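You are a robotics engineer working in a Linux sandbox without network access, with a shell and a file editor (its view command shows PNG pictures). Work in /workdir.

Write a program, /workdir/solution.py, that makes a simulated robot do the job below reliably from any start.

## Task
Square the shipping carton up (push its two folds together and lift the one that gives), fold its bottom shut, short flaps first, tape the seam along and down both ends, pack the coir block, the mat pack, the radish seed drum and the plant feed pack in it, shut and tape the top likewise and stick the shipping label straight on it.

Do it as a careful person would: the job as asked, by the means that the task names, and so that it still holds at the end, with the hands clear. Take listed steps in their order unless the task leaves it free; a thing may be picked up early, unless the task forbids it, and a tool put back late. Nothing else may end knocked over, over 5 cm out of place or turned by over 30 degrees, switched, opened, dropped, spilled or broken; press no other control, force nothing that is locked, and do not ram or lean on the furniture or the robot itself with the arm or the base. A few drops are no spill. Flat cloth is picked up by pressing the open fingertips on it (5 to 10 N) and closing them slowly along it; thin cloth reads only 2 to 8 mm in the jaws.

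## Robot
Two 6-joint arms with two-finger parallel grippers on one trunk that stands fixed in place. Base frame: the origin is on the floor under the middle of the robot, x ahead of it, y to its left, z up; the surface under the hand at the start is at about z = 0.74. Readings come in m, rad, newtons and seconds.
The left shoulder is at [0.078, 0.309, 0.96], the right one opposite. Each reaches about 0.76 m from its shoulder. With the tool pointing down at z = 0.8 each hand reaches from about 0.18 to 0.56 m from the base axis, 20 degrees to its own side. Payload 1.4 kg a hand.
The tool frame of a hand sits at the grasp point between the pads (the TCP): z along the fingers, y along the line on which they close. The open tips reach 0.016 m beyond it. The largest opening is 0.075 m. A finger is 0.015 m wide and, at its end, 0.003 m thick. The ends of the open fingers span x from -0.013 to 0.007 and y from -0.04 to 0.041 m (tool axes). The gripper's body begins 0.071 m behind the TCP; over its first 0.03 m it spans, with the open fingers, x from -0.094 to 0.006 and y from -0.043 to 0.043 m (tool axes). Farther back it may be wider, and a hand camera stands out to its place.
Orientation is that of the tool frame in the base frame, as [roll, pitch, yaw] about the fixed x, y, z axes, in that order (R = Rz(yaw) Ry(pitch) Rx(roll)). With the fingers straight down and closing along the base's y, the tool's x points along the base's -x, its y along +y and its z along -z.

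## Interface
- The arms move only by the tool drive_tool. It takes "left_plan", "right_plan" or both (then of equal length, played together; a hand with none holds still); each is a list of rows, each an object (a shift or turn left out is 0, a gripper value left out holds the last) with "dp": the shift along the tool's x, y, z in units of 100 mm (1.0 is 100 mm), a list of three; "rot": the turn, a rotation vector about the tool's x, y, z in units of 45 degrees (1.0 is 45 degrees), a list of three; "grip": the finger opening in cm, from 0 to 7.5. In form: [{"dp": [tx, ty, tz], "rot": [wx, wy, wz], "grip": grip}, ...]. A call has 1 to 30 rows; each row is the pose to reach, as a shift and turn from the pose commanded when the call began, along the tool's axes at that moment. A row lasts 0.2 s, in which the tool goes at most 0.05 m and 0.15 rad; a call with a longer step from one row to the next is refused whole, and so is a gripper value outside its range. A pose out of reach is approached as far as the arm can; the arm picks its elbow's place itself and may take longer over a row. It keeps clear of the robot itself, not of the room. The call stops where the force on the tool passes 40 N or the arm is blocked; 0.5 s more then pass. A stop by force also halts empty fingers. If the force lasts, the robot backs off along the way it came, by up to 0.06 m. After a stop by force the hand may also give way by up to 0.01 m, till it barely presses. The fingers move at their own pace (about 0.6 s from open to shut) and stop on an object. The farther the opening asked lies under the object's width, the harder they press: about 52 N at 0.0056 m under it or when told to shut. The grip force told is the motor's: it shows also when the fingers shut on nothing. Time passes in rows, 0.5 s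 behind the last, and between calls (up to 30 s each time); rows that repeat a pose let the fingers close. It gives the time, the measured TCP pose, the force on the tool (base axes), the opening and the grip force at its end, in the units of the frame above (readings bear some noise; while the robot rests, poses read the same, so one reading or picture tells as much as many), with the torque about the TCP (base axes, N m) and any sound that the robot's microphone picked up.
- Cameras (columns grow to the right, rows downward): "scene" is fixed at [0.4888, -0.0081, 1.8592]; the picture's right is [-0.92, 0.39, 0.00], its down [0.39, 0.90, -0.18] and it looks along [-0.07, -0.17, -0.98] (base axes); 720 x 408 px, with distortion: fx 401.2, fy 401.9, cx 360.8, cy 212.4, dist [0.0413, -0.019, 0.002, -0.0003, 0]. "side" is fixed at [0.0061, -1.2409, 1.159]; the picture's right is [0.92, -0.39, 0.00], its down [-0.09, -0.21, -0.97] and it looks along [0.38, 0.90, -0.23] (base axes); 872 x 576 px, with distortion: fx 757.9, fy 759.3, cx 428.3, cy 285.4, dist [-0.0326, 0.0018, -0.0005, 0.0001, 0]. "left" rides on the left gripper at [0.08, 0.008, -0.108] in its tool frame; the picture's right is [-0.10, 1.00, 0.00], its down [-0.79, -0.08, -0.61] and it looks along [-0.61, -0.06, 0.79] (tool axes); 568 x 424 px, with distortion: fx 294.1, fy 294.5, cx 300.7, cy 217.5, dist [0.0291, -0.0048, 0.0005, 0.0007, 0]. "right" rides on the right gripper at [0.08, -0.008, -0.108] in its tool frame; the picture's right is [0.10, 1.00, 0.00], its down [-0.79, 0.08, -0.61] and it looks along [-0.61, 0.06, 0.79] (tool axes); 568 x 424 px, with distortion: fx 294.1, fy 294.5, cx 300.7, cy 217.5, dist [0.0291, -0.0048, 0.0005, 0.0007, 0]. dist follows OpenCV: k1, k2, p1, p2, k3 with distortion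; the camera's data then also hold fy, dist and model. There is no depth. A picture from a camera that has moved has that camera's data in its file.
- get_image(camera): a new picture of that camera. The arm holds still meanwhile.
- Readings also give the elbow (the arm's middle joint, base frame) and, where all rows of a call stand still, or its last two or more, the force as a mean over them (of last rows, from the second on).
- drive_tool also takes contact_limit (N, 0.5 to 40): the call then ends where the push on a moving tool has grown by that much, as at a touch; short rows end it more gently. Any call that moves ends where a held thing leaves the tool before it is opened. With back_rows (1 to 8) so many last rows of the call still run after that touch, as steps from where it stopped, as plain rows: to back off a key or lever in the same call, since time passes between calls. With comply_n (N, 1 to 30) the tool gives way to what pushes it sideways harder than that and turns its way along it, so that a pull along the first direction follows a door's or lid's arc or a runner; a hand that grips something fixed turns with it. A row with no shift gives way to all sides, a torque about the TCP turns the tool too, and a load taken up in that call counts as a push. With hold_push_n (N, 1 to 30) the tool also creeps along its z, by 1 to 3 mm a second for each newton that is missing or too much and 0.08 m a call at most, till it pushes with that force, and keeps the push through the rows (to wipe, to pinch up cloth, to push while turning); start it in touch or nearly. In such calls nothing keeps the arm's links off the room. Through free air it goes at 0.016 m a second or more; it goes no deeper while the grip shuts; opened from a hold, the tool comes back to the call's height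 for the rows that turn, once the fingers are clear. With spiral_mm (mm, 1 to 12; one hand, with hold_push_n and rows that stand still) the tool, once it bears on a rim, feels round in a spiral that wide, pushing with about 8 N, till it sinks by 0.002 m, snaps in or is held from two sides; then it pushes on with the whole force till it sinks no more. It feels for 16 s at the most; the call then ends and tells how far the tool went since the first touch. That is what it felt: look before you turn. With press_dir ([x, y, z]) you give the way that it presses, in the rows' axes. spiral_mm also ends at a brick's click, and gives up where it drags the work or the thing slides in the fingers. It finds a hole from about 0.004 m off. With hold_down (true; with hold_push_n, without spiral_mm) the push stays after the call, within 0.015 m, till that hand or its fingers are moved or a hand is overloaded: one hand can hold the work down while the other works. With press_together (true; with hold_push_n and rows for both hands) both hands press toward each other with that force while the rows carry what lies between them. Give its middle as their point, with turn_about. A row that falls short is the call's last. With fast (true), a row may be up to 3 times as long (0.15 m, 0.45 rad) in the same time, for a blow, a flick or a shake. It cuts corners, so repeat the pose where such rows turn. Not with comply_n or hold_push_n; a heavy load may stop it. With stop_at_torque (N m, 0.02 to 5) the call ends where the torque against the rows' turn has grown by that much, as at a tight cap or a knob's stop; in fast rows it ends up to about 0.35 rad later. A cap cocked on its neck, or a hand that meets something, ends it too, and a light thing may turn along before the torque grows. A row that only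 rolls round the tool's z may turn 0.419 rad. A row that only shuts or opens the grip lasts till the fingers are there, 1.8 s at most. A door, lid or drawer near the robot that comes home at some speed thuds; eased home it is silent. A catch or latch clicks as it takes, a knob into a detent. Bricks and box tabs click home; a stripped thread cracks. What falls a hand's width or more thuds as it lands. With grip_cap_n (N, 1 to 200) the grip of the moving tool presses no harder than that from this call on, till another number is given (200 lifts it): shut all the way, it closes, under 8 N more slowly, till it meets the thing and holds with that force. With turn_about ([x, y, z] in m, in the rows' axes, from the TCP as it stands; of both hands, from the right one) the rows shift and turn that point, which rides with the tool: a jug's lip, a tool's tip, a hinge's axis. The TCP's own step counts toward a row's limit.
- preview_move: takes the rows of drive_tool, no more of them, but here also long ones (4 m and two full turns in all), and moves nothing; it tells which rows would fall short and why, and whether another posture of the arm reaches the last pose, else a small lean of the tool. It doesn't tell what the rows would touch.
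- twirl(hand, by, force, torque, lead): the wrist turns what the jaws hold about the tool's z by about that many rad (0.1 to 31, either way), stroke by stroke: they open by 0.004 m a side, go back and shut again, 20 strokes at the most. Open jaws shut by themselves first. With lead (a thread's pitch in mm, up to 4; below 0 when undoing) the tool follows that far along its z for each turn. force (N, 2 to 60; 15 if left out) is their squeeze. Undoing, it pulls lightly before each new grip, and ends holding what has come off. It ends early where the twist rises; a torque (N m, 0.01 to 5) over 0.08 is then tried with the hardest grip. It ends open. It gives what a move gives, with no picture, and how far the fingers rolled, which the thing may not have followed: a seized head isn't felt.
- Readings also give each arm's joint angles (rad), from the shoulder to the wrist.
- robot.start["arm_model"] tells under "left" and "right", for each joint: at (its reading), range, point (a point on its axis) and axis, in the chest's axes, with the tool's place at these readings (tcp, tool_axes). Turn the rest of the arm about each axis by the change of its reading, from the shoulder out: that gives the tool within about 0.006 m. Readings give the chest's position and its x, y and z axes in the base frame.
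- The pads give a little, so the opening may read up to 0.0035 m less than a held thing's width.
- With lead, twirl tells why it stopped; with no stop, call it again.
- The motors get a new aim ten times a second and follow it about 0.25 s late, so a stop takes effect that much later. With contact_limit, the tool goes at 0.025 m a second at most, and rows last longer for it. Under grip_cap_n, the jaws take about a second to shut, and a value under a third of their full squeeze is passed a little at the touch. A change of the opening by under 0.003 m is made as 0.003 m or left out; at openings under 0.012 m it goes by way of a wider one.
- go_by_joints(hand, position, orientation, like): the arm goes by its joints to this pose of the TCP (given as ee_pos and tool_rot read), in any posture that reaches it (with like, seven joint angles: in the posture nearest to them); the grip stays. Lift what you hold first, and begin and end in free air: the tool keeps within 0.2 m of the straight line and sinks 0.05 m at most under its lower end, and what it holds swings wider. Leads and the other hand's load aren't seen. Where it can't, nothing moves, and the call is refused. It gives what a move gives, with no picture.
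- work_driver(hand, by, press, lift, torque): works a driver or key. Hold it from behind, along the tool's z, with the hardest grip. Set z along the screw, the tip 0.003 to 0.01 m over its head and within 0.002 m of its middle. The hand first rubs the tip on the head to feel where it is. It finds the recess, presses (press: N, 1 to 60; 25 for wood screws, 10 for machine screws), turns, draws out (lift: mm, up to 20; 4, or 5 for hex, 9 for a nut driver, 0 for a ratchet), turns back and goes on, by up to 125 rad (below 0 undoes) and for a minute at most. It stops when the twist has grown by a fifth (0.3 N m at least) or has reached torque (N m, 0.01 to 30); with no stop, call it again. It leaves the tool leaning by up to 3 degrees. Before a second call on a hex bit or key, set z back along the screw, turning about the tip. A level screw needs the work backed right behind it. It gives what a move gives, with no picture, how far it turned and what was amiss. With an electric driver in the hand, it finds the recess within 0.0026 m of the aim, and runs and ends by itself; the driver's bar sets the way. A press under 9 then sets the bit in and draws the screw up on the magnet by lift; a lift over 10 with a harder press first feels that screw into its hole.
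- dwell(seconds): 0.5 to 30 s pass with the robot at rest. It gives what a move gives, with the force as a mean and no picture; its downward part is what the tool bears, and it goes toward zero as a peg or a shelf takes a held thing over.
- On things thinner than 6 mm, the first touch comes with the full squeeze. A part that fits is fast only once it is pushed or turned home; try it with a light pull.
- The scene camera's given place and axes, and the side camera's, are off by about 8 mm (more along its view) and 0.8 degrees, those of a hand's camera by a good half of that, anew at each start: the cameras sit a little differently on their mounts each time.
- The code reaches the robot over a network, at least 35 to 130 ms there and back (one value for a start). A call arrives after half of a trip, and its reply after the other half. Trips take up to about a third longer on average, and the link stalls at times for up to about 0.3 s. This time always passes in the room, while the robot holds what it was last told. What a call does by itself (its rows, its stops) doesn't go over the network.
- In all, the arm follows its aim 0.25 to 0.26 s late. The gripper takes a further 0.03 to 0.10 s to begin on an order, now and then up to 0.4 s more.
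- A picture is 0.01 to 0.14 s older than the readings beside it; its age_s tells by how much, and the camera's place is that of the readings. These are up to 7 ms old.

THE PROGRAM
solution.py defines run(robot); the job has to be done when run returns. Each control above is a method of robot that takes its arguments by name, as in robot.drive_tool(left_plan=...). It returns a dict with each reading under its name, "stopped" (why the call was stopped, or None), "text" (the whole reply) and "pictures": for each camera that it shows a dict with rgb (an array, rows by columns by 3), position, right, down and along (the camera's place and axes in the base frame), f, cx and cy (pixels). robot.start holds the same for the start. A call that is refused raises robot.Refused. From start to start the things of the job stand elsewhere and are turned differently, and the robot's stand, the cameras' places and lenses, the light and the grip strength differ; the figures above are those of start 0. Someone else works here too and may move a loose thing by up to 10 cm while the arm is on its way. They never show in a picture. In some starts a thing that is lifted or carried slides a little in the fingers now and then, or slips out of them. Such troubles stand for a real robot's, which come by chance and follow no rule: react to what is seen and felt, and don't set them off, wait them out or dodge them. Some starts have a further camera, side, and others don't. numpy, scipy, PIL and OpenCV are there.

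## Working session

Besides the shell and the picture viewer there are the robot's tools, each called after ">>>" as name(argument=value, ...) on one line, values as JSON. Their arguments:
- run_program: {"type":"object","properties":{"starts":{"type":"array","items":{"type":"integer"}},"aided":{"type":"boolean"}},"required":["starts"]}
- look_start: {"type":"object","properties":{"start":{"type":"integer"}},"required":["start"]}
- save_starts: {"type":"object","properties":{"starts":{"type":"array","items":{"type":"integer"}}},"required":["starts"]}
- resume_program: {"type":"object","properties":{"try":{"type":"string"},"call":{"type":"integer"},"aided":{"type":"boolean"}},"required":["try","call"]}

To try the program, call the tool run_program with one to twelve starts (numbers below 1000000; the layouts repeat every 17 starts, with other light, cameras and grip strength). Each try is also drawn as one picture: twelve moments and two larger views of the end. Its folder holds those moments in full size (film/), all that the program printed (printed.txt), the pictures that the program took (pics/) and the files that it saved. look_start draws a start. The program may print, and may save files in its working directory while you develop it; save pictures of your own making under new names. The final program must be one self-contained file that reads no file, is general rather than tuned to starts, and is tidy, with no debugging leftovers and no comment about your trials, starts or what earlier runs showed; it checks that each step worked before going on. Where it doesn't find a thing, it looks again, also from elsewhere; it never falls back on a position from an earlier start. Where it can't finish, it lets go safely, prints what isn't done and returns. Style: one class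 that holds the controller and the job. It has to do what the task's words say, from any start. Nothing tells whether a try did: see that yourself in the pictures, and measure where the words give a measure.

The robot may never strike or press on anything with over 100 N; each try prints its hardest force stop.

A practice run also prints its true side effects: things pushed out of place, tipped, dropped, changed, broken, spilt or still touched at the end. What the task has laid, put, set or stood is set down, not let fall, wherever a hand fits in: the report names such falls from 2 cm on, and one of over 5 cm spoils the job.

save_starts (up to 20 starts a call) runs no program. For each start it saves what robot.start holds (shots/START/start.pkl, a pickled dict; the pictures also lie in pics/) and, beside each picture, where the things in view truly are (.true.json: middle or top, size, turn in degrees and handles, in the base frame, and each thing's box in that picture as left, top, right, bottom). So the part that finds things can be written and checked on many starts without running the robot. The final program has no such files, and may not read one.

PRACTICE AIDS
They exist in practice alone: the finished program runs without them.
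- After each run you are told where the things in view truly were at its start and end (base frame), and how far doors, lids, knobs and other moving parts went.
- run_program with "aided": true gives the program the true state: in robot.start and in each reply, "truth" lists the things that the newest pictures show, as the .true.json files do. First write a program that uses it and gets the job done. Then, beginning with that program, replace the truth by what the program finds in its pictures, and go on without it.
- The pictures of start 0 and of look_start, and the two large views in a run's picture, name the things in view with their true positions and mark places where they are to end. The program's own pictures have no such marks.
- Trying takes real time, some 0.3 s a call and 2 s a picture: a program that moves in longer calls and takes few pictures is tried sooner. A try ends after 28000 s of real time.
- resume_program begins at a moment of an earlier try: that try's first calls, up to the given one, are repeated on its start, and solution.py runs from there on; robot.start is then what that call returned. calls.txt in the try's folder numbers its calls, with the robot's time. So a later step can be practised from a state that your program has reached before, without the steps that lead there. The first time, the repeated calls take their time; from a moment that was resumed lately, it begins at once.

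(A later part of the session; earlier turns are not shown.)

```bash
cd /workdir && cp -r src old/src071 && python3 - <<'E'
from ed import *
# squaring: creep
sub('''for angle in (112, 124, 136)], hold=2)
''','''for angle in (112, 124, 136)])
        self.wait(15)
''')
# carry
put('carry_carton','''
    def carry_carton(self, end, spot, yaw):
        """Takes the carton by a long flap of one end and stands it, with that end up, at a spot or as near there as a hand gets."""
        carton = self.things["carton"]
        opening, plates = end * carton.R[:, 1], carton_plates(carton)
        points = np.vstack([lattice(plate) for plate in plates.values()])
        axis, tip = unit(np.cross(opening, Z)), np.arccos(min(opening[2], 1)) / DEG

        def plan(choice):
            (short, hand, wall, turn), stages = choice, []
            shift = spot + short * unit(arm_foot(hand)[:2] - spot) - carton.p[:2]
            lifts = vec(0, 0.01, 0.015, 0.015, 0.012, 0, -0.002) + tip / 90 * vec(0, 0.003, 0.008, 0.017, 0.015, 0, 0)
            sags = vec(0, 5, 6, 6, 6, 5, 0) + tip / 90 * vec(13, 7, 3, 2, 1, 1, 0)
            for raised, part, lift, sag in zip((0, 0.3, 0.62, 0.85, 1, 1, 1), (0, 0.1, 0.3, 0.6, 1, 1, 1), lifts, sags):
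                R = rot(Z, part * turn) @ rot(axis, raised * tip) @ carton.R
                p = vec(*carton.p[:2] + part * shift, self.table_z + lift - (points @ R[2]).min())
                stages.append(changed(carton, p=p, R=R, flaps=carton.flaps | {(wall, end): carton.flaps.get((wall, end), 0) - sag}))
            flaps = [placed([carton_plates(stage)[wall, end]], stage.p, stage.R)[0] for stage in stages[:1] + stages + stages[-1:]]
            slant, flip = (a[:, None] for a in grid(range(-60, 61, 10), (0, 180)))
            aside = np.sign(slant) * np.interp(np.abs(slant), (20, 40, 60), (0, 0.04, 0.055))
            along = FLAP / 2 + vec(0.035, *[-0.017] * len(stages), 0.03)
            axes = np.array([flap.axes for flap in flaps])
            p = np.array([flap.centre for flap in flaps]) + end * apply(axes, along[:, None] * Y - aside[..., None] * X)
            best = self.rate(hand, p, axes @ rot(Z, slant) @ rot(X, 90 * end) @ rot(Z, flip), 0.04,
                             (slant[:, 0] / 50) ** 2 + abs(turn) / 180 + 50 * short, ignore=("carton", "arm"))[0]
            return changed(best, hand=hand, stages=stages)

        ways = list(product(SIDE, [wall for wall in LONG if carton.R[2] @ plates[wall].centre > -0.03],
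                            wrap(yaw - heading(carton.R[:, 0]) + vec(0, 180))))
        best = cheapest(lambda short: cheapest(plan, [(short, *way) for way in ways]), (0, 0.06, 0.1), 5)
        log('   carry', best.hand, best.index // 2 * 10 - 60, best.index % 2, best.cost, best.room, best.gap, best.stages[-1].p)
        hand, (before, first, *ways, after) = best.hand, best.ways
        self.make_way(OTHER[hand], best.balls)
        self.travel(**{hand: before._replace(grip=0.04)})
        self.confirm("carton", hand)
        self.move(0.06, **{hand: first})
        self.set_grip(hand, 0)
        if self.gap(hand) < 0.001 and not self.rehearsal:
            raise Trouble("the flap is not in the fingers")
        self.move(0.1, **{hand: ways[:-2]})
        self.note("carton", *best.stages)
        self.move(0.04, **{hand: ways[-2:]})
        self.set_grip(hand, 0.04)
        self.move(**{hand: after})
''')
# flex
sub('''        return Way(lid.at(*point) - R @ self.arms["right"].contact, R, None, lid.R @ push)
''','''        return Way(lid.at(*point) - self.roller_arm(R, lid.R @ push), R, None, lid.R @ push)

    def roller_arm(self, R, push):
        """From the tool to the roller. The gun yields in the fingers as it pushes."""
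        arm = R @ self.arms["right"].contact
        return arm - np.cross(np.cross(arm, push), arm) / GRASP_STIFFNESS
''')
sub('''(pose.p + pose.R @ self.arms["right"].contact - lid.p)''','''(pose.p + self.roller_arm(pose.R, self.arms["right"].push) - lid.p)''')
sub('''WORKING_GRASP = Way(0.035 * X, leaning(0, 10, 180))''','''WORKING_GRASP, GRASP_STIFFNESS = Way(0.035 * X, leaning(0, 10, 180)), 32''')
sub('''        self.land_roller(-0.136, -0.0985)
        heard.append(self.roll_tape(-0.0985, -0.04))''','''        self.land_roller(-0.136, -0.091)
        heard.append(self.roll_tape(-0.091, -0.04))''')
sub('''self.roll_tape(-0.04, 0.094))
        self.land_roller(0.094, 0.144)
        heard.append(self.roll_tape(0.147, 0.161))''','''self.roll_tape(-0.04, 0.091))
        self.land_roller(0.091, 0.143)
        heard.append(self.roll_tape(0.145, 0.161))''')
# slide
sub('''            outward, tilt = heading(tips - arm_foot(hand)), np.arange(0, 86, 5)
            R = leaning(outward, tilt[:, None], outward)
            runs[hand] = self.rate(hand, tips - R @ TIP, R, 0.0, ((tilt - 15) / 40) ** 2, ("table",), (name, "arm"), spare=0.15)[0].ways''',
'''            outward, (tilt, roll) = heading(tips - arm_foot(hand)), grid(range(0, 86, 5), range(-90, 91, 45))
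            R = leaning(outward, tilt[:, None], outward + roll[:, None])
            runs[hand] = self.rate(hand, tips - R @ TIP, R, 0.0, ((tilt - 15) / 40) ** 2 + (roll / 90) ** 2,
                                   ("table",), (name, "arm"), spare=0.15)[0].ways''')
# tumble
sub('''    def tumble(self, work, turn=90):''','''    def tumble(self, work, turn=90, twist=0):''')
sub('''@ rot(X, -90) @ rot(Y, slant)
        drive = self.rate("right", middles - reach - R @ TIP, R, 0.06,''','''@ rot(X, twist - 90) @ rot(Y, slant)
        drive = self.rate("right", axles - reach - R @ TIP, R, 0.075,''')
sub('''pivot = self.rate("left", middles + reach''','''pivot = self.rate("left", axles + reach''')
sub('''        reach = (WIDTH / 2 + CARD + TIP_RADIUS) * across''','''        axles, reach = middles + 0.012 * turned[..., 1], (WIDTH / 2 + CARD + TIP_RADIUS) * across''')
sub('''("right", drive, 0.06))}''','''("right", drive, 0.075))}''')
sub('''        self.move(0.04, **ways(slice(1), 10))
        self.move(0.08, **ways(slice(1, None), 10))''','''        self.move(0.04, **ways(slice(1), 12))
        self.move(0.08, **ways(slice(1, 4), 12))
        self.move(0.08, **ways(slice(4, -1), 12))
        self.move(0.05, **ways(slice(-1, None), 12))''')
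sub('''return "turning the carton over", self.tumble, self.work''','''task = f"tipping the carton onto its {'end' if abs(carton.R[2, 1]) > 0.5 else 'bottom'}"
                return task, self.tumble, self.work, 90, (0, 4, -4, 7, -7, 0)[self.tries[task]]''')
# dev: log small clearances
sub('''        super().play(states, **o); s.rehearsal or s.tell(states)''','''        if not s.rehearsal: s.near(states)
        super().play(states, **o); s.rehearsal or s.tell(states)
    def near(s, states):
        B = {h: s.balls(h, np.array([r[0] for r in rows]), max(r[1] for r in rows)) for h, rows in states.items()}; o = {}
        for h, b in B.items():
            c, r = b[..., :3], b[..., 3]; blunt = b.shape[-2] - FINGER_BALLS - len(s.arms[h].held)
            o[h[0] + ':table'] = (c[..., 2] - r - s.table_z)[:, :blunt].min()
            o[h[0] + ':body'] = min((box_distance(c[:, 5:], x) - r[:, 5:]).min() for x in ROBOT_BODY)
            o['arms'] = ball_gap(b, B.get(OTHER[h], s.balls(OTHER[h]))).min()
            for k, t in s.things.items():
                n = blunt - 12 if k in ('carton', 'gun') or norm(t.p - c[:, -1]).min() < 0.06 or k == 'feeder' and len(s.taped) == 2 else None
                o[h[0] + ':' + k[:4]] = min((box_distance(c[:, 5:n], x) - r[:, 5:n]).min() for x in solid(t)) + (k == 'carton')
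        o = {k: round(v * 1000) for k, v in o.items() if v < 0.004}
        if o: log('NEAR', [f.name + ':%d' % f.lineno for f in traceback.extract_stack()[::-1] if f.name not in ('near', 'move', 'play', 'go', 'shift', 'lift_off', 'set_grip', 'settle', 'travel', 'grasp', 'release')][0], str(o))''')
E
sed -i 's/getattr(s,._w.,0)/getattr(s,"_w",0) or 0.003/' drycls.py; cat >> all21 <<'E'
for n in $(seq 0 16) 23 28 32 35; do grep ^NEAR /tmp/dry/$n/log.txt | python3 -c "
import sys
o={}
for l in sys.stdin:
    _,w,d=l.split(' ',2)
    for k,v in eval(d).items():
        k=w.split(':')[0]+'/'+k; o[k]=min(o.get(k,9),v)
if o: print($n,*[f'{k}={v}' for k,v in o.items()])"; done
E
(./all21 > /tmp/all.txt 2>&1 &) ; sed -n 48,123p src/40_look.py | head -42
```

```text
    def survey_poses(self, hand, count):
        """Varied postures from which a hand's camera sees the flat carton; the first shows the most of it."""
        carton, lens, random = self.things["carton"], self.lenses[hand], np.random.default_rng(1)
        yaw, tilt, roll, distance, along, across = random.uniform((-180, 0, -180, 0.17, -0.1, -0.06),
                                                                  (180, 50, 180, 0.42, 0.1, 0.06), (6000, 6)).T
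        sight = rot(Z, yaw) @ rot(Y, -tilt) @ DOWN @ rot(Z, roll)
        R = sight @ rot(Y, 22)
        p = carton.p + np.c_[along, across] @ carton.R.T[:2] - distance[:, None] * sight[..., 2] - R @ lens.p
        q, room = true_inverse(p, R, hand, self.arms[hand].error)
        rim = vec(*[(a, b, 0) for a in (-0.18, 0.18) for b in (-0.1, 0, 0.1)],
                  *[(a, b, 0) for b in (-0.125, 0.125) for a in (-0.14, 0, 0.14)]) @ carton.R.T + carton.p
        column, row = np.moveaxis(project(lens, (rim - p[:, None]) @ R) - lens.K[:2, 2], -1, 0)
        seen = (np.abs(column + 15) < 250) & (row > -190) & (row < np.minimum(np.abs(column + 15) * 1.5 - 80, 90))
        keep = np.flatnonzero((room > 0.15) & (seen.reshape(-1, 4, 3).any(2).sum(1) >= 3))[:700]
        keep = keep[self.clearance(hand, self.balls(hand, q[keep], 0)) > 0.055]
        if len(keep) < count:
            raise Trouble("the carton cannot be looked at")
        chosen = [keep[np.argmax(seen[keep].sum(1) - tilt[keep] / 30 - np.abs(q[keep, 5]))]]
        apart = norm((q[:, None][keep] - q[keep]) * vec(2, 2, 2, 1.2, 1.2, 0.8))
        while len(chosen) < count:
            chosen.append(keep[apart[np.searchsorted(keep, chosen)].min(0).argmax()])
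        tour = [chosen.pop(0)]
        while chosen:
            chosen.sort(key=lambda k: np.abs(q[k] - q[tour[-1]]).max())
            tour.append(chosen.pop(0))
        return [Way(p[k], R[k], 0.0) for k in tour]

    def calibrate(self, views, loose=0.03):
        """Fits the errors of arms and cameras, the table's height and the flat carton's place to its outline."""
        carton, table_z = self.things["carton"], self.table_z
        plates = list(carton_plates(carton).values())
        arm_spread = np.r_[vec(1, 1, 1, 4, 2, 2) * DEG, [0.005] * 3, [0.6 * DEG] * 3, 0.08]
        usual = vec(0, 0.5, 1.8, 0.84, 1.57, 0)
        mount_spread = np.r_[[0.004] * 3, [0.4 * DEG] * 3]
        spread = np.r_[arm_spread, arm_spread, mount_spread, mount_spread, 2 * mount_spread, [loose] * 3, 3 * loose]

        def adopt(x):
            for hand, error in zip(SIDE, x[:26].reshape(2, 13).copy()):
                error[6:9] += forward(usual, hand)[0] - true_forward(usual, hand, error * (np.arange(13) // 3 != 2))[0]
                self.arms[hand].error = error
            self.mounts = dict(zip(self.mounts, x[26:44].reshape(3, 6)))
```

```bash
cd /workdir && sed -n 90,123p src/40_look.py | tail -16; python3 - <<'E'
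from ed import *
put('behind','''
def first_hits(eye, along, boxes, shrink=0.0004):
    """How many of its lengths each ray from an eye goes before it meets one of the boxes."""
    nearest = np.full(along.shape[:-1], np.inf)
    for box in boxes:
        start, way = ((eye - box.centre) @ box.axes)[:, None], box.axes.T @ along.T + 1e-9
        a, b = ((side * (box.half[:, None] - shrink) - start) / way for side in (-1, 1))
        entry = np.maximum(np.minimum(a, b).max(0), 1e-3)
        nearest = np.where(entry < np.minimum(np.maximum(a, b).min(0), nearest), entry, nearest)
    return nearest


def behind(eye, points, boxes):
    return first_hits(eye, points - eye, boxes) < 1
''')
put('without','''
def nearness(view, boxes):
    """For each pixel, the inverse of the depth at which it shows one of the boxes."""
    row, column = np.indices(view.rgb.shape[:2])[:, ::2, ::2] + 0.5
    depth = first_hits(view.p, rays(view, np.dstack([column, row])), boxes, -0.004).reshape(row.shape)
    return cv2.resize(np.float32(1 / depth), view.rgb.shape[1::-1])


def shown(view, points):
    """The pixels of points, and how far nothing hides them."""
    pixels = project(view, points)
    return pixels, sample(view.open, pixels) * (sample(view.nearness, pixels) * ((points - view.p) @ view.R[:, 2]) < 1)
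''')
sub('''        view.open = np.pad(1 - hidden[3:-3, 3:-3], 3).astype(np.float32)
        view = without(view, ROBOT_BODY[:1])
        return changed(view, tints''','''        view.open = np.float32(np.pad(1 - hidden[3:-3, 3:-3], 3) * (nearness(view, ROBOT_BODY[:1]) == 0))
        return changed(view, nearness=0 * view.open, tints''')
sub('''            pixels, mask = project(view, poses[:, None, :3] + points @ R), getattr(view, "bare", view.open) if "-" in colour else view.open
            seen, hits = seen + sample(mask, pixels), hits + sample(colour_map(view, colour) * mask, pixels)''',
'''            pixels, weight = shown(view, poses[:, None, :3] + points @ R)
            seen, hits = seen + weight, hits + weight * sample(colour_map(view, colour), pixels)''')
sub('''    seeds = seeds[sum(sample(colour_map(view, colour), project(view, seeds)) for view in views) > 0.5]
    if not len(seeds):
        return Record(score=0, seen=0)''','''    seeds = seeds[likeness(views, [(colour, ZERO[None])], np.c_[seeds, x])[0] > 0.5]
    if not len(seeds):
        return Record(p=ZERO, score=0, seen=0)''')
sub('''    if len(poses) < 8:
        return Record(score=0, seen=0)''','''    if len(poses) < 8:
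        return Record(p=ZERO, score=0, seen=0)''')
sub('''

def relative_tints(''','''

def fallen_looks(name):
    """Size and looks of one of the goods, for each other way in which it may lie after a fall."""
    a, b, c = GOODS[name]
    if "drum" in name:
        ring, axle = circle(1, 0)[:13] @ rot(X, -90), a / 2 * Z
        return [(vec(a, c, b), [("red", axle + a / 2 * ring + 0.018 * Y), ("-red table", axle + a / 2 * ring - 0.006 * Y),
                                ("-red", axle + (a / 2 + 0.004) * ring + 0.028 * Y)])]
    body = {"coir block": "brown white", "mat pack": "green white", "plant feed pack": "yellow orange"}[name]
    return [(size, [(body, rim(*size[:2] - 0.005, 0.004, size[2])), (body, rim(*size[:2] / 2, size[2])), ("-" + body, rim(*size[:2] + 0.012, size[2]))])
            for size in vec((a, b, c), (a, c, b), (b, c, a))]


def is_round(good):
    return "drum" in good.kind and good.size[0] == good.size[1]


def relative_tints(''')
sub('''    if "drum" in good.kind:
        boxes''','''    if is_round(good):
        boxes''')
sub('''boxes = [Box(GOODS[thing.kind][2] / 2 * Z, GOODS[thing.kind] / 2, EYE)]''','''boxes = [Box(thing.size[2] / 2 * Z, thing.size / 2, EYE)]''')
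put('spot','''
    def spot(self, name, views, reach=None, leeway=0.0):
        """Looks for a thing in pictures, anywhere or within reach of where it last was. Gives the best match and notes it, if it is sure."""
        known = self.things.get(name)
        others = [box for other, thing in (self.things | self.packed).items() if name not in (other, "carton") for box in solid(thing)]
        views = [changed(view, nearness=nearness(view, others)) for view in views]

        def allowed(p):
            on_table = self.inside_table(p) > -0.02 if self.table and name not in ("table", "leaflet") else p[:, 0] > 0
            return on_table & (norm(p - known.p) < reach) if reach else on_table

        def match(size, looks, doubt=0.0):
            best = search(views, looks, self.table_z + {"gun": 0.029, "carton": 0.006}.get(name, 0),
                          allowed, range(-60, 61, 8) if name in ("table", "leaflet") else range(0, 360, 15))
            return changed(best, kind=name, size=size, score=best.score - doubt, angle=2, flaps={})

        others_ways = fallen_looks(name) if name in GOODS and name in self.fallen else []
        found = max([match(GOODS.get(name), LOOKS[name])] + [match(*way, 0.1) for way in others_ways], key=lambda best: best.score)
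        found.sure = found.score > SURE[name] and found.seen > (0.2 if name in ("table", "leaflet") else 0.7)
        log('   spot', self.tell_spot(name, found, found.sure))
        if found.sure and name == "table":
            self.table = found
        elif found.sure and not (leeway and norm(found.p - known.p) < leeway):
            self.things[name] = found
        return found
'''.replace('others_ways','tipped'))
sub('''any(self.spot(name, views, **options) for views in sets)''','''any(self.spot(name, views, **options).sure for views in sets)''')
sub('''elif not self.spot(name, views, 0.16):''','''elif not self.spot(name, views, 0.16).sure:''')
sub('''        elif norm(self.things[name].p - known.p) > 0.02:''','''        elif norm(self.things[name].p - known.p) > 0.02 or np.any(self.things[name].size != known.size):''')
put('hunt','''
    def hunt(self, name):
        """Looks for a thing from above, and with the hands' cameras at whatever is like it and all over the table."""
        self.stow(*SIDE)
        views, seen = [self.look("scene")], []
        guess = self.things[name].p if name in self.things else vec(0.4, {"gun": -0.5, "feeder": 0.4}.get(name, 0), self.table_z)
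        unseen = sorted((vec(*arm_foot(hand)[:2], self.table_z) + far * rot(Z, side * azimuth)[:, 0] for (hand, side), (far, azimuth)
                         in product(SIDE.items(), ((0.4, -40), (0.6, -20), (0.3, 0), (0.55, 15), (0.42, 40), (0.38, 70)))),
                        key=lambda point: -norm(point - guess)) + [guess]
        while unseen:
            found = self.spot(name, views if self.mounts["scene"].any() else views[-1:])
            checked = any(norm(found.p - point) < 0.1 for point in seen)
            if found.sure and (checked or name not in GOODS):
                return
            seen.append(found.p if found.score > 0.55 and not checked else unseen.pop())
            hand = self.nearer_hand(seen[-1])
            with suppress(Trouble):
                self.stow(OTHER[hand])
                self.aim_camera(hand, seen[-1], seen[-1] - arm_foot(hand) - 0.5 * Z, 0.38)
                views.append(self.look(hand))
        raise Trouble(f"the {name} is nowhere to be seen")

    @staticmethod
    def nearer_hand(point):
        return "left" if point[1] > 0 else "right"
''')
sub('''self.taped, self.packed, self.tries, self.seed = set(), set(), Counter(), 0''','''self.taped, self.fallen, self.packed, self.tries, self.seed = set(), set(), {}, Counter(), 0''')
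sub('''        self.release(hand, good, 0.01)
        self.packed.add(self.things.pop(name).kind)''','''        self.release(hand, changed(good, p=slot + 2 * CARD * Z, R=lid.R @ rot(Z, 90)), 0.01)
        self.packed[name] = self.things.pop(name)''')
sub('''                self.missed = arm.load.thing.kind
''','''                self.missed = arm.load.thing.kind
                self.fallen.add(self.missed)
''')
sub('''        good, size = self.things[name], GOODS[name]
        yaw, tilt, skew, sway = grid(range(0, 360, 15 if "drum" in name else 90 if size[0] == size[1] else 180),
                                     range(-20, 71, 5), (0,) if "drum" in name else''','''        good, size = self.things[name], self.things[name].size
        yaw, tilt, skew, sway = grid(range(0, 360, 15 if is_round(good) else 90 if size[0] - size[1] < 0.004 else 180),
                                     range(-20, 71, 5), (0,) if is_round(good) else''')
sub('''good, size, hand, way, hold = self.things[name], GOODS[name],''','''good, size, hand, way, hold = self.things[name], self.things[name].size,''')
sub('''        good, size = self.things[name], GOODS[name]
        near = min(SIDE, key=lambda hand: norm(good.p - arm_foot(hand)))''','''        good = self.things[name]
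        size, near = good.size, self.nearer_hand(good.p)''')
sub('''        lid, size = self.lid(), GOODS[name]
        oblong = size[0] > size[1]''','''        lid, size = self.lid(), self.things[name].size
        oblong = size[0] > 0.07''')
sub('''(24, 27, 22, 30, 25, 25)[self.tries["squaring the carton"]]''','''(27, 30, 24)[self.tries["squaring the carton"] % 3]''')
sub('''(0, 4, -4, 7, -7, 0)[self.tries[task]]''','''(0, 4, -4, 7, -7)[self.tries[task] % 5]''')
sub('''if self.tries[task] > 5:''','''if self.tries[task] > 7:''')
sub('''changed(v, tints=None, warmth=None, maps={})''','''changed(v, tints=None, warmth=None, nearness=None, maps={})''')
sub('''return Record(kind=k, p=vec(*t['handles']''','''return Record(kind=k, size=GOODS.get(k), p=vec(*t['handles']''')
sub('''{f.seen:.1f}" + ' NO' * (not sure)''','''{f.seen:.1f}" + ' NO' * (not sure) + (' SIZE ' + mm(f.size) if k in GOODS and any(f.size != GOODS[k]) else '')''')
t=open('off.py').read().replace("v.maps={};","v.maps={}; v.nearness=0*v.open; up(s);").replace("s.T=T; return s","s.T=T; up(s); return s")
t+='''def up(s):
    for k,t in s.things.items(): t.size=getattr(t,'size',GOODS.get(k))
    if isinstance(s.packed,set): s.packed={}
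    s.fallen=getattr(s,'fallen',set())
'''
open('off.py','w').write(t)
E
grep -n "without(" src/*.py; cat /tmp/all.txt
```

```text
                offset, fall = find_steps(view, pixels, normal, reach if view.camera in SIDE else min(reach, 10))
                good = fall > 0.2
                matches.append((view, spots(plates, which, local)[good], (pixels + offset[:, None] * normal)[good], normal[good]))
            x = improve(misses, x, spread, reach / 4, 0.15)
        return np.mean(np.abs(misses(x)) < 1.5)

    def aim_camera(self, hand, point, sight, distance):
        """Turns a hand's camera on a point, along about that line of sight."""
        random = np.random.default_rng(self.seed)
        off = random.normal(0, 1, (3000, 3)) * random.uniform(0, 0.4, (3000, 1))
        line, far = unit(unit(sight) + off), random.uniform(0.85, 1.5, 3000)
        R = leaning(heading(line), np.arccos(-line[:, 2]) / DEG, heading(line) + random.normal(0, 50, 3000)) @ rot(Y, 26)
        p = point - (distance * far)[:, None] * line - R @ self.lenses[hand].p
        cost = (norm(off) / 0.3) ** 2 + (3 * far - 3) ** 2 + 0.5 * np.abs(inverse(p, R, hand)[0][:, 5])
        self.travel(**{hand: self.rate(hand, p[:, None], R[:, None], 0.0, cost, ample=0.06)[0].ways[0]._replace(grip=0.0)})
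```

```bash
cd /workdir && sleep 500; cat /tmp/o1 /tmp/o2
```

```text
(no output)
```

```bash
cd /workdir && cat > a.py <<'E'
from off import *
import off,re
for z,th in SCENES.values():
    for k,t in th.items(): t.size=GOODS.get(k)
pickle.dump(SCENES,open('scenes.pk','wb'))
out=[]
off.log=lambda *a: out.append(a[1])
num=lambda f:int(re.findall(r'view(\d+)',f)[0])
for st in (2,3,4,6,7,8,9,10):
    run=f'071_start{st}'; n=marks(run)[0]; s=mark(run,n); s.__class__=Dev; s.robot=Record(T=s.T)
    V=[s.locate(load(f)[1]) for f in views(run,'scene')[:2]]; t=time.time(); out.clear()
    for k in LOOKS:
        if k not in('carton','table','leaflet'): s.spot(k,V)
    print(st,'|'.join(out).replace(' err',''),round(time.time()-t))
s=mark('071_start8',551); s.__class__=Dev; s.robot=Record(T=s.T); V=[]; s.fallen={'radish seed drum'}
for f in views('071_start8'):
    if 515<num(f)<540: V.append(load(f)[1]); out.clear(); t=time.time(); s.spot('radish seed drum',V); print(num(f),out,round(time.time()-t,1))
E
python3 a.py
```

```text
2 feed 0.99/1.0 -1,-2,1 -0|gun 1.01/1.0 5,1,1 -1|coir 0.81/1.0 0,-1,1 0|mat  0.95/1.0 -1,-2,1 -1|radi 1.01/1.0 3,-2,1 0|plan 0.95/1.0 -2,2,1 0 2
3 feed 1.01/1.0 0,1,3 1|gun 1.02/1.0 4,1,3 0|coir 0.84/1.0 -1,-2,3 1|mat  0.79/1.0 0,-4,3 0|radi 0.94/1.0 2,-4,3 0|plan 0.83/1.0 1,-1,3 1 2
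4 feed 1.00/1.0 1,-2,1 -0|gun 1.01/1.0 8,-2,1 1|coir 0.78/1.0 -3,-3,1 2|mat  0.93/1.0 -1,-5,1 -0|radi 0.96/1.0 -1,-1,1 0|plan 0.79/1.0 5,12,1 -6 2
6 feed 1.00/1.0 3,-2,-1 -0|gun 1.02/1.0 3,0,-1 0|coir 0.85/1.0 -1,-6,-1 0|mat  0.86/1.0 3,2,-1 0|radi 0.93/1.0 1,3,-1 -0|plan 0.82/1.0 2,-1,-1 4 2
7 feed 0.85/0.7 3,-3,-1 -1|gun 1.02/1.0 0,4,-1 0|coir 0.85/1.0 -1,-7,-1 1|mat  0.94/1.0 2,0,-1 -1|radi 1.00/1.0 1,5,-1 0|plan 0.92/1.0 1,5,-1 0 2
8 feed 0.96/1.0 1,0,3 -1|gun 1.02/1.0 7,0,3 0|coir 0.76/1.0 -1,-2,3 0|mat  0.87/1.0 0,-1,3 1|radi 1.02/1.0 -1,-2,3 0|plan 0.93/1.0 -3,-2,3 1 2
9 feed 0.95/1.0 -1,-1,0 1|gun 1.01/1.0 at 609,-287 14|coir 0.86/1.0 1,-1,0 0|mat  0.96/1.0 1,-1,0 1|radi 1.00/1.0 -2,-2,0 0|plan 0.94/1.0 0,-1,0 -1 2
10 feed 0.99/1.0 5,-3,2 -1|gun 0.49/0.1 NO 101,30,2 -163|coir 0.78/1.0 -1,1,2 -1|mat  0.92/1.0 0,2,2 -1|radi 1.02/1.0 0,2,2 0|plan 0.86/1.0 -1,-1,2 -2 2
518 ['radi 0.58/1.0 NO SIZE 50,44,50 err -400,-400,3 0'] 0.3
520 ['radi 0.82/0.8 SIZE 50,44,50 err -58,480,3 0'] 0.5
521 ['radi 0.69/1.0 NO SIZE 50,44,50 err -53,494,3 0'] 0.5
524 ['radi 1.01/1.0 err -1,0,3 -0'] 1.2
527 ['radi 0.95/1.0 err 0,1,3 0'] 1.4
530 ['radi 0.94/1.0 err 0,1,3 -0'] 1.7
533 ['radi 0.93/1.0 err 1,1,3 0'] 1.1
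536 ['radi 0.89/1.0 err 3,1,3 -0'] 1.0
539 ['radi 0.89/1.0 err 3,2,3 0'] 1.7
```

```bash
cd /workdir && python3 - <<'E'
from ed import *
sub("seen.append(found.p if found.score > 0.55","seen.append(found.p if seen and found.score > 0.55")
E
for i in $(seq 56); do pgrep -f dry.py >/dev/null || break; sleep 10; done; sleep 3; cat /tmp/all.txt
```

```text
(no output)
```

```bash
cd /workdir && ls -lt /tmp/dry/*/log.txt | head -4; for i in $(seq 56); do pgrep -f "dry.py [0-9]" >/dev/null || break; sleep 10; done; sleep 3; cat /tmp/all.txt
```

```text
-rw-r--r-- 1 agent agent  7496 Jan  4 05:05 /tmp/dry/16/log.txt
-rw-r--r-- 1 agent agent 29112 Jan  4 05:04 /tmp/dry/14/log.txt
-rw-r--r-- 1 agent agent 30450 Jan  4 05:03 /tmp/dry/12/log.txt
-rw-r--r-- 1 agent agent 32045 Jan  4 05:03 /tmp/dry/32/log.txt
0 401 25 steps DONE cpu 116 clock 851.7
The carton is packed, taped and labelled.
The carton is packed, taped and labelled.
The carton is packed, taped and labelled.
The carton is packed, taped and labelled.
The carton is packed, taped and labelled.
The carton is packed, taped and labelled.
The carton is packed, taped and labelled.
The carton is packed, taped and labelled.
The carton is packed, taped and labelled.
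The carton is packed, taped and labelled.
The carton is packed, taped and labelled.
The carton is packed, taped and labelled.
The carton is packed, taped and labelled.
The carton is packed, taped and labelled.
The carton is packed, taped and labelled.
The carton is packed, taped and labelled.
The carton is packed, taped and labelled.
The carton is packed, taped and labelled.
The carton is packed, taped and labelled.
The carton is packed, taped and labelled.
The carton is packed, taped and labelled.
1 401 25 steps DONE cpu 64 clock 826.5
2 401 25 steps DONE cpu 360 clock 830.7
3 388 24 steps DONE cpu 134 clock 807.6
4 398 24 steps DONE cpu 423 clock 824.8
5 388 24 steps DONE cpu 198 clock 810.6
6 401 25 steps DONE cpu 645 clock 826.9
7 377 23 steps DONE cpu 269 clock 794.7
8 406 26 steps DONE cpu 882 clock 850.6
9 398 25 steps DONE cpu 460 clock 847.6
10 371 22 steps DONE cpu 930 clock 767.5
11 382 23 steps DONE cpu 530 clock 811.8
12 412 26 steps DONE cpu 999 clock 856.0
13 403 25 steps DONE cpu 622 clock 829.1
14 393 24 steps DONE cpu 1065 clock 807.9
15 407 26 steps DONE cpu 689 clock 834.9
16 390 24 steps DONE cpu 1153 clock 810.6
23 413 26 steps DONE cpu 760 clock 846.9
28 357 21 steps DONE cpu 1234 clock 761.5
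32 396 24 steps DONE cpu 979 clock 825.8
35 374 22 steps DONE cpu 1458 clock 815.0
0 put_down/l:body=2 stick_label/arms=-3
4 put_down/r:radi=2
6 square_up/l:feed=-6 bend/l:feed=-4
9 put_down/l:radi=1
10 stick_label/l:body=-15
11 pick/l:feed=-3
12 put_down/l:body=-11 aim_camera/l:body=-4
```

```bash
cd /workdir && sed -i 's/grep -v ^While/grep -v "^While\\|^The carton"/' all21; for n in 0 6 10 11 12; do echo "--$n"; grep -B2 -A1 ^NEAR /tmp/dry/$n/log.txt | grep -v "^--" | cut -c1-125 | head -12; done; grep "squaring \[" /tmp/dry/6/log.txt | cut -c1-200; grep -h "carry" /tmp/dry/{2,9,10,32,35,8}/log.txt | awk '{print $2,$3,$4,$5,$6,$8,$9}' | paste - - - - 
```

```text
--0
 244 463s L 323,99,765 e0,0,0 r0 F0,0,0 g52 [110,-26,0 t0]
 245 464s L 323,99,765 e0,0,0 r0 F0,0,0 g75 [110,-26,0 t0]
NEAR put_down:1700 {'l:body': 2}
 246 465s L 323,99,825 e0,0,0 r0 F0,0,0 g75
 416 802s R 409,-51,873 e0,0,0 r0 F1,0,1 g3
 417 808s L 479,-78,881 e0,0,0 r0 F0,0,0 g36
NEAR stick_label:1837 {'arms': -3}
 418 810s L 479,-78,851 e0,0,0 r0 F0,0,0 g36
NEAR stick_label:1838 {'arms': -3}
 419 811s R 409,-51,873 e0,0,0 r0 F1,0,1 g15
NEAR stick_label:1839 {'arms': -1}
 420 813s R 374,-31,873 e0,0,0 r0 F1,0,1 g15
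--6
 44 75s R 530,-305,813 e0,0,0 r0 F0,0,0 g0
 45 76s L 466,96,810 e0,0,0 r0 F0,-1,0 g0 R 530,-305,813 e0,0,0 r0 F0,0,0 g0
NEAR square_up:1276 {'l:feed': -2}
 46 78s L 469,77,760 e0,0,0 r0 F0,-1,0 g0 R 527,-290,761 e0,0,0 r0 F0,0,0 g0
 47 80s L 469,77,760 e0,0,0 r0 F0,-1,0 g0 R 527,-290,763 e0,0,0 r0 F0,0,0 g0
 48 83s R 526,-288,787 e0,0,0 r0 F0,0,0 g0
NEAR bend:1266 {'l:feed': 0}
 49 88s L 469,78,759 e0,0,0 r0 F0,-1,0 g0 R 504,-161,907 e0,0,0 r0 F0,0,0 g0
NEAR square_up:1282 {'l:feed': 3}
 50 90s L 469,77,760 e0,0,0 r0 F0,-1,0 g0 R 529,-307,821 e0,0,0 r0 F0,0,0 g0
 51 93s R 518,-252,882 e0,0,0 r0 F0,0,0 g60
 52 95s R 521,-260,813 e0,0,0 r0 F0,0,0 g60
--10
>> sticking the label on
 374 696s R 131,-566,1025 e0,0,0 r0 F1,1,1 g0
NEAR stick_label:1820 {'l:body': -5}
 375 700s L 199,388,870 e0,0,0 r0 F0,0,0 g65
NEAR stick_label:1822 {'l:body': -15}
 376 702s L 214,389,835 e0,0,0 r0 F0,0,0 g65
NEAR stick_label:1823 {'l:body': -12}
 377 702s L 214,389,835 e0,0,0 r0 F0,0,0 g65
NEAR stick_label:1824 {'l:body': 0}
 378 703s L 214,389,835 e0,0,0 r0 F0,0,0 g40
NEAR stick_label:1825 {'l:body': 4}
 379 704s L 219,390,855 e0,0,0 r0 F0,0,0 g12
--11
   relocate left [0.55, 0.15, 0.744] 14.582 12.106 -0.003
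 201 398s L 619,30,817 e0,0,0 r0 F1,1,0 g75
NEAR pick:1676 {'l:feed': -3}
 202 400s L 646,20,767 e0,0,0 r0 F1,1,0 g75
NEAR pick:1677 {'l:feed': -3}
 203 401s L 646,20,767 e0,0,0 r0 F1,1,0 g75
--12
 225 424s L 618,7,762 e0,0,0 r0 F0,0,0 g0
 226 425s L 618,7,822 e0,0,0 r0 F0,0,0 g50 [-1,-1,-60 t0]
NEAR put_down:1695 {'l:body': -9}
 227 430s L 322,150,812 e0,0,0 r0 F0,0,0 g50 [-294,149,-50 t0]
NEAR put_down:1696 {'l:body': -4}
 228 432s L 322,150,762 e0,0,0 r0 F0,0,0 g50 [-294,149,0 t0]
 229 433s L 322,150,762 e0,0,0 r0 F0,0,0 g50 [-294,149,0 t0]
 230 434s L 322,150,762 e0,0,0 r0 F0,0,0 g75 [-294,149,0 t0]
NEAR put_down:1700 {'l:body': -11}
 231 435s L 322,150,822 e0,0,0 r0 F0,0,0 g75
NEAR aim_camera:1026 {'l:body': -4}
 232 438s L 342,128,967 e0,0,0 r0 F0,0,0 g0
   squaring [0.502, -0.109, 0.753] -81.0 0.0 8.34 0.098 -0.004 0.177 {'g': 'lr bend:1266', 'a': 'lr bend:1266', 'r': 'r carry_carton:1334'}
   squaring [0.502, -0.109, 0.753] -81.0 0.0 8.34 0.098 -0.004 0.177 {'g': 'lr bend:1266', 'a': 'lr bend:1266', 'r': 'r carry_carton:1334'}
   squaring [0.502, -0.109, 0.753] -81.0 0.0 8.34 0.098 -0.004 0.177 {'g': 'lr bend:1266', 'a': 'lr bend:1266', 'r': 'r carry_carton:1334'}
   squaring [0.502, -0.109, 0.753] -81.0 0.0 8.34 0.098 -0.004 0.177 {'g': 'lr bend:1266', 'a': 'lr bend:1266', 'r': 'r carry_carton:1334'}
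[0.43, -0.0, 0.741] -100.0 1.802 0.134 -0.003	[0.43, -0.0, 0.741] -100.0 1.802 0.134 -0.003	[0.43, -0.0, 0.741] -100.0 1.802 0.134 -0.003	[0.43, -0.0, 0.741] -100.0 1.802 0.134 -0.003
[0.43, -0.0, 0.741] -100.0 1.802 0.134 -0.003	[0.43, 0.0, 0.741] -100.0 0.0 0.134 0.007	right 50 0 5.84 0.134 [0.377, -0.066,	left 30 0 0.36 0.395 [0.425, -0.03,
left 40 0 1.007 0.559 [0.425, -0.03,	left 30 1 0.727 0.48 [0.425, -0.03,	left 30 1 0.727 0.51 [0.425, -0.03,	[0.46, 0.0, 0.752] -100.0 0.0 0.249 0.009
left -60 0 1.613 0.249 [0.44, 0.03,	left 30 0 0.756 0.28 [0.44, 0.03,	left 30 1 0.738 0.616 [0.44, 0.03,	left 30 1 0.738 0.589 [0.44, 0.03,
[0.486, -0.01, 0.752] -65.0 0.0 0.202 0.043	[0.486, -0.01, 0.752] -65.0 0.0 0.202 0.043	right 60 1 2.009 0.202 [0.425, -0.03,	left 40 0 1.007 0.514 [0.425, -0.03,
left 30 1 0.727 0.427 [0.425, -0.03,	left 30 1 0.727 0.461 [0.425, -0.03,	[0.331, -0.357, 0.748] -116.0 0.0 0.116 -0.035	[0.331, -0.357, 0.748] -116.0 0.0 0.116 -0.035
[0.331, -0.357, 0.748] -116.0 0.0 0.116 -0.035	[0.331, -0.357, 0.748] -116.0 0.0 0.116 -0.035	left -60 1 6.163 0.116 [0.4, -0.076,	right -30 1 0.47 0.25 [0.44, -0.12,
left 50 0 1.317 0.56 [0.44, -0.12,	left 40 1 0.957 0.41 [0.44, -0.12,	left 40 1 0.957 0.44 [0.44, -0.12,	[0.342, -0.331, 0.738] -118.921 0.0 0.154 0.003
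[0.342, -0.331, 0.738] -118.921 0.0 0.154 0.003	[0.342, -0.331, 0.738] -118.921 0.0 0.154 0.003	left -60 1 8.34 0.154 [0.378, -0.102,	right -20 1 0.838 0.176 [0.44, -0.18,
left 50 0 1.256 0.403 [0.44, -0.18,	right 0 1 0.455 0.233 [0.44, -0.18,	right 0 1 0.363 0.251 [0.44, -0.18,	[0.4, -0.0, 0.755] -100.0 2.301 0.193 0.018
[0.4, -0.0, 0.755] -100.0 2.301 0.193 0.018	[0.4, -0.0, 0.755] -100.0 2.301 0.193 0.018	[0.4, -0.0, 0.755] -100.0 2.301 0.193 0.018	[0.43, -0.0, 0.755] -80.0 1.133 0.093 0.021
[0.43, 0.0, 0.755] -80.0 0.0 0.093 0.021	right 30 1 5.849 0.093 [0.38, -0.01,	left 30 0 0.36 0.321 [0.425, 0.03,	left 30 0 0.767 0.294 [0.425, 0.03,
left 30 1 0.766 0.628 [0.425, 0.03,	left 20 1 0.739 0.238 [0.425, 0.03,		
```

```bash
cd /workdir && python3 - <<'E'
from ed import *
sub('''            slant, flip = (a[:, None] for a in grid(range(-60, 61, 10), (0, 180)))
            aside = np.sign(slant) * np.interp(np.abs(slant), (20, 40, 60), (0, 0.04, 0.055))
''','''            pitch, flip = (a[:, None] for a in grid(range(-25, 71, 5), (0, 180)))
            slant, aside = -end * cos(flip) * pitch, cos(flip) * np.interp(pitch, (25, 50, 70), (0, 0.03, 0.022))
''')
sub('''+ end * apply(axes, along[:, None] * Y - aside[..., None] * X)''','''+ apply(axes, end * along[:, None] * Y + aside[..., None] * X)''')
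sub('best.index // 2 * 10 - 60','best.index // 2 * 5 - 25')
sub('''            put = self.rate(hand, (spots[k] + turns @ (pinch.hold.p - good.p))[:, None], (turns @ pinch.hold.R)[:, None], 0.075,
                            cost[k]''','''            p, R = (spots[k] + turns @ (pinch.hold.p - good.p))[:, None] + vec(ZERO, 0.05 * Z), turns[:, None] @ ([pinch.hold.R] * 2)
            put = self.rate(hand, p, R, 0.075, cost[k]''')
sub('''balls=np.vstack([pinch.balls, put.balls])''','''balls=np.vstack([pinch.balls, put.balls])''')
E
cat > a.py <<'E'
from off import *
import off,sys
for n in map(int,sys.argv[1].split(',')):
    s=full(n); s.__class__=Dev; s.robot=Record(T={},fake=True); out=[]; t=time.time()
    off.log=lambda *a: out.append(a)
    try:
        s.plan_work(); w=s.zones['work']; g=s.plan_squaring(); z=s.zones['squaring']; out.clear(); s.rehearse(Packer.squaring_steps,g)
        c=[a for a in out if 'carry' in a[0]][0]
        print(n,'work',mm(s.work.spot),round(w.cost,1),'sq',mm(g.p[:2]),round(heading(g.R[:,0])),'%.1f r%.2f g%.3f'%(z.cost,z.room,z.gap),z.why.get('r'),'|',c[1],c[2],'%.1f r%.2f g%.3f'%c[4:7],mm(c[7][:2]),round(time.time()-t),'s',flush=True)
    except Trouble as e: print(n,e,flush=True)
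E
export OMP_NUM_THREADS=1; (timeout 560 python3 a.py 0,2,4,6,8,10,12,14,16,28,35 > /tmp/o1 2>&1 & timeout 560 python3 a.py 1,3,5,7,9,11,13,15,23,32 > /tmp/o2 2>&1; wait); sort -n /tmp/o1 /tmp/o2
```

```text
0 work 440,-90 1.2 sq 400,-200 -80 0.4 r0.13 g0.013 l carry_carton:1353 | left 70 5.2 r0.13 g0.013 440,-90 54 s
1 work 440,-30 0.8 sq 460,0 -110 0.7 r0.11 g0.016 l square_up:1311 | right 65 2.6 r0.17 g0.031 440,-30 7 s
2 work 425,-30 0.8 sq 400,-80 -80 8.3 r0.15 g-0.003 l carry_carton:1353 | left 45 11.2 r0.15 g-0.001 380,10 42 s
3 work 425,-30 0.8 sq 400,-200 -90 0.2 r0.13 g0.024 l carry_carton:1357 | left 60 2.9 r0.13 g0.024 425,-30 3 s
4 work 425,0 0.8 sq 424,-202 -108 0.5 r0.10 g0.038 l carry_carton:1351 | left 60 3.2 r0.10 g0.038 425,0 8 s
5 work 425,-30 0.8 sq 430,-80 -100 0.4 r0.11 g0.031 r carry_carton:1353 | right 45 5.4 r0.11 g0.031 377,-66 3 s
6 work 440,30 1.8 sq 502,-109 -81 8.1 r0.11 g-0.004 l carry_carton:1351 | left 65 3.3 r0.11 g0.044 440,30 134 s
7 work 425,-30 0.8 sq 400,-40 -90 0.9 r0.10 g0.016 r carry_carton:1357 | right 40 6.9 r0.10 g0.016 377,-66 5 s
8 work 425,30 1.4 sq 400,0 -90 1.1 r0.16 g0.018 r carry_carton:1357 | right 45 4.8 r0.16 g0.025 380,-10 81 s
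9 work 440,30 1.5 sq 460,80 120 6.3 r0.17 g-0.000 r slide:1252 | left 70 2.9 r0.17 g0.130 440,30 61 s
10 work 425,-30 0.8 sq 486,-10 -65 0.0 r0.23 g0.043 r carry_carton:1357 | right 70 2.3 r0.23 g0.074 425,-30 2 s
11 work 440,-30 0.8 sq 430,-240 -110 0.3 r0.18 g0.019 l carry_carton:1357 | left 70 2.7 r0.18 g0.056 440,-30 6 s
12 work 425,-30 0.8 sq 416,-85 -89 0.8 r0.09 g0.019 l carry_carton:1357 | left 40 6.4 r0.09 g0.019 380,10 1 s
13 work 425,-30 0.8 sq 430,-80 -80 0.4 r0.19 g0.017 l carry_carton:1357 | left 45 4.6 r0.19 g0.025 380,10 6 s
14 work 425,-30 0.8 sq 441,-116 -87 0.0 r0.16 g0.021 l carry_carton:1353 | left 45 5.3 r0.16 g0.021 380,10 1 s
15 work 440,0 1.0 sq 487,-19 -71 0.6 r0.11 g0.012 r carry_carton:1351 | right 65 3.5 r0.11 g0.046 440,0 18 s
16 work 425,-30 0.8 sq 400,-40 -90 0.8 r0.10 g0.016 r carry_carton:1357 | right 40 6.9 r0.10 g0.016 377,-66 2 s
23 work 425,-30 0.8 sq 400,-40 -90 0.9 r0.09 g0.016 r carry_carton:1357 | right 40 6.8 r0.09 g0.017 377,-66 2 s
28 work 425,-30 1.4 sq 370,-120 -120 0.7 r0.12 g0.011 l square_up:1311 | left 70 2.6 r0.19 g0.041 425,-30 5 s
32 work 440,-120 2.2 sq 370,-280 -110 0.4 r0.13 g0.023 l carry_carton:1357 | left 70 3.4 r0.13 g0.027 440,-120 123 s
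35 work 440,-180 6.5 sq 342,-331 -119 3.6 r0.14 g0.002 l carry_carton:1357 | left 70 7.3 r0.14 g0.017 403,-133 140 s
```

```bash
cd /workdir && cat > b.py <<'E'
from off import *
import off
off.log=lambda *a:0
s=full(14); c=s.things['carton']; s.things={k:s.things[k] for k in('feeder','leaflet')}
s.things['carton']=changed(c,angle=88,p=vec(0.42,-0.05,s.table_z+0.078),R=rot(Z,-88))
R0=[]
def rate(hand,p,R,*a,**k): R0.append((hand,p,R)); raise Trouble
s.rate=rate
for spot,yaw in (((0.425,-0.03),-90),((0.38,0.0),-90),((0.38,0),-115),((0.34,0),-90)):
    R0.clear()
    with suppress(Trouble): s.carry_carton(-1,vec(*spot),yaw)
    hand,p,R=R0[0]; q,room=inverse(p,R,hand); print(spot,yaw,hand)
    for pitch in (20,40,60):
        k=(pitch+25)//5*2; k+=room[k+1].min()>room[k].min()
        m=np.minimum(q[k]-Q_LOW,Q_HIGH-q[k])
        print('  ',pitch,' '.join('%.2f/%s'%(r,'J%d'%(mm_.argmin()+1) if mm_.min()<r+1e-6 else 'ex') for r,mm_ in zip(room[k],m)))
print(p[k])
E
python3 b.py
```

```text
(0.425, -0.03) -90 left
   20 0.43/J5 0.56/J5 0.99/J5 0.24/ex -0.55/ex -0.92/ex -0.76/ex -0.51/ex -0.74/ex
   40 0.29/J4 0.22/J4 0.89/J3 0.87/J4 0.04/ex -0.37/ex -0.21/ex 0.04/ex -0.19/ex
   60 -0.06/J4 -0.07/J4 0.67/J3 0.89/J5 0.60/ex 0.19/ex 0.34/ex 0.57/ex 0.35/ex
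(0.38, 0.0) -90 left
   20 0.43/J5 0.56/J5 0.98/J5 0.36/ex -0.28/ex -0.44/ex -0.28/ex -0.09/J4 -0.28/ex
   40 0.29/J4 0.22/J4 0.87/J3 0.89/J4 0.30/ex 0.09/ex 0.26/ex 0.51/ex 0.26/ex
   60 -0.06/J4 -0.07/J4 0.66/J3 0.89/J5 0.67/J5 0.55/J5 0.56/J5 0.60/J5 0.60/J5
(0.38, 0) -115 left
   20 0.43/J5 0.56/J5 1.02/J5 0.40/ex -0.39/ex -0.74/ex -0.57/ex -0.29/ex -0.52/ex
   40 0.29/J4 0.22/J4 0.85/J3 0.84/J4 -0.08/J4 -0.55/ex -0.38/ex -0.18/J4 -0.33/ex
   60 -0.06/J4 -0.07/J4 0.66/J3 0.75/J5 0.30/ex -0.41/ex -0.32/J4 -0.23/J4 -0.31/J4
(0.34, 0) -90 left
   20 0.43/J5 0.56/J5 0.98/J5 0.42/ex -0.13/J4 -0.23/J4 -0.08/J4 0.21/J4 -0.19/J4
   40 0.29/J4 0.22/J4 0.86/J3 0.90/J4 0.47/ex 0.32/J4 0.47/J4 0.63/J4 0.44/J4
   60 -0.06/J4 -0.07/J4 0.65/J3 0.90/J5 0.69/J5 0.57/J5 0.57/J5 0.62/J5 0.62/J5
[[ 0.26  -0.032  0.914]
 [ 0.311 -0.03   0.903]
 [ 0.355 -0.023  1.003]
 [ 0.405 -0.011  1.045]
 [ 0.429  0.004  1.034]
 [ 0.424  0.023  0.998]
 [ 0.423  0.023  0.971]
 [ 0.417  0.023  0.969]
 [ 0.417  0.023  1.016]]
```

```bash
cd /workdir && python3 - <<'E'
from ed import *
sub('''            (short, hand, wall, turn), stages = choice, []
            shift = spot + short * unit(arm_foot(hand)[:2] - spot) - carton.p[:2]
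''','''            (ease, hand, wall, turn), stages = choice, []
            shift, turn = spot + 0.03 * ease * unit(arm_foot(hand)[:2] - spot) - carton.p[:2], turn + SIDE[hand] * min(30 * ease, 40)
''')
sub('''abs(turn) / 180 + 50 * short,''','''abs(turn) / 180 + ease * (1.5 if tip > 45 else 6),''')
sub('''        ways = list(product(SIDE, [wall for wall in LONG if carton.R[2] @ plates[wall].centre > -0.03],
                            wrap(yaw - heading(carton.R[:, 0]) + vec(0, 180))))
        best = cheapest(lambda short: cheapest(plan, [(short, *way) for way in ways]), (0, 0.06, 0.1), 5)
''','''        grasps = list(product(SIDE, [wall for wall in LONG if carton.R[2] @ plates[wall].centre > -0.03],
                              wrap(yaw - heading(carton.R[:, 0]) + vec(0, 180))))
        best = cheapest(lambda ease: cheapest(plan, [(ease, *grasp) for grasp in grasps]), (0, 1, 3), 2.5)
''')
sub('''at a spot or as near there as a hand gets."""''','''at a spot or as nearly so as a hand can."""''')
E
export OMP_NUM_THREADS=1; (timeout 560 python3 a.py 0,2,4,6,8,10,12,14,16,28,35 > /tmp/o1 2>&1 & timeout 560 python3 a.py 1,3,5,7,9,11,13,15,23,32 > /tmp/o2 2>&1; wait); sort -n /tmp/o1 /tmp/o2
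```

```text
0 work 440,-90 1.2 sq 400,-200 -90 0.5 r0.20 g0.011 l carry_carton:1353 | left 55 4.2 r0.20 g0.018 419,-69 52 s
1 work 440,-30 0.8 sq 460,0 -120 0.5 r0.18 g0.022 l square_up:1311 | right 65 2.3 r0.20 g0.033 440,-30 8 s
2 work 425,-30 0.8 sq 430,-40 -80 8.2 r0.27 g-0.003 l carry_carton:1353 | left 35 3.3 r0.27 g0.017 403,-10 45 s
3 work 425,-30 0.8 sq 400,-160 -90 0.2 r0.19 g0.024 l carry_carton:1353 | left 50 3.4 r0.19 g0.024 403,-10 3 s
4 work 425,0 0.8 sq 424,-202 -108 0.0 r0.18 g0.029 r carry_carton:1351 | right 30 2.6 r0.18 g0.031 402,-19 9 s
5 work 425,-30 0.8 sq 403,-72 -92 0.0 r0.20 g0.024 l carry_carton:1353 | left 35 2.9 r0.20 g0.024 403,-10 2 s
6 work 440,30 1.8 sq 502,-109 -81 17.7 r0.33 g-0.013 l carry_carton:1357 | left 40 2.3 r0.33 g0.055 416,47 136 s
7 work 425,-30 0.8 sq 400,-40 -80 0.2 r0.15 g0.014 r carry_carton:1353 | right 30 4.8 r0.15 g0.014 401,-48 3 s
8 work 425,30 1.4 sq 400,0 -80 1.0 r0.24 g0.018 r carry_carton:1353 | right 35 2.9 r0.24 g0.021 403,10 51 s
9 work 440,30 1.5 sq 460,80 120 6.3 r0.17 g-0.000 r slide:1252 | left 70 2.9 r0.17 g0.130 440,30 63 s
10 work 425,-30 0.8 sq 486,-10 -65 0.0 r0.23 g0.043 r carry_carton:1357 | right 70 2.3 r0.23 g0.074 425,-30 2 s
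11 work 440,-30 0.8 sq 430,-240 -110 0.3 r0.18 g0.019 l carry_carton:1357 | left 70 2.7 r0.18 g0.056 440,-30 6 s
12 work 425,-30 0.8 sq 416,-85 -89 0.0 r0.23 g0.019 l carry_carton:1353 | left 35 3.2 r0.23 g0.019 403,-10 2 s
13 work 425,-30 0.8 sq 430,-80 -80 0.4 r0.20 g0.017 l carry_carton:1353 | left 45 3.0 r0.20 g0.025 403,-10 7 s
14 work 425,-30 0.8 sq 441,-116 -87 0.0 r0.25 g0.021 l carry_carton:1357 | left 35 2.8 r0.25 g0.021 403,-10 2 s
15 work 440,0 1.0 sq 460,0 -120 0.7 r0.17 g0.012 l square_up:1311 | right 70 2.3 r0.24 g0.035 440,0 23 s
16 work 425,-30 0.8 sq 400,-40 -90 0.3 r0.22 g0.012 r carry_carton:1353 | right 35 4.6 r0.22 g0.012 401,-48 3 s
23 work 425,-30 0.8 sq 400,-40 -90 0.3 r0.22 g0.012 r carry_carton:1353 | right 35 4.6 r0.22 g0.012 401,-48 2 s
28 work 425,-30 1.4 sq 370,-120 -120 0.7 r0.12 g0.011 l square_up:1311 | left 70 2.6 r0.19 g0.041 425,-30 7 s
32 work 440,-120 2.2 sq 400,-280 -120 1.7 r0.13 g0.007 r carry_carton:1357 | right 25 3.1 r0.13 g0.034 413,-133 140 s
35 work 440,-180 6.5 sq 342,-331 -119 1.5 r0.21 g0.007 l carry_carton:1357 | left 60 4.6 r0.21 g0.018 421,-156 153 s
```

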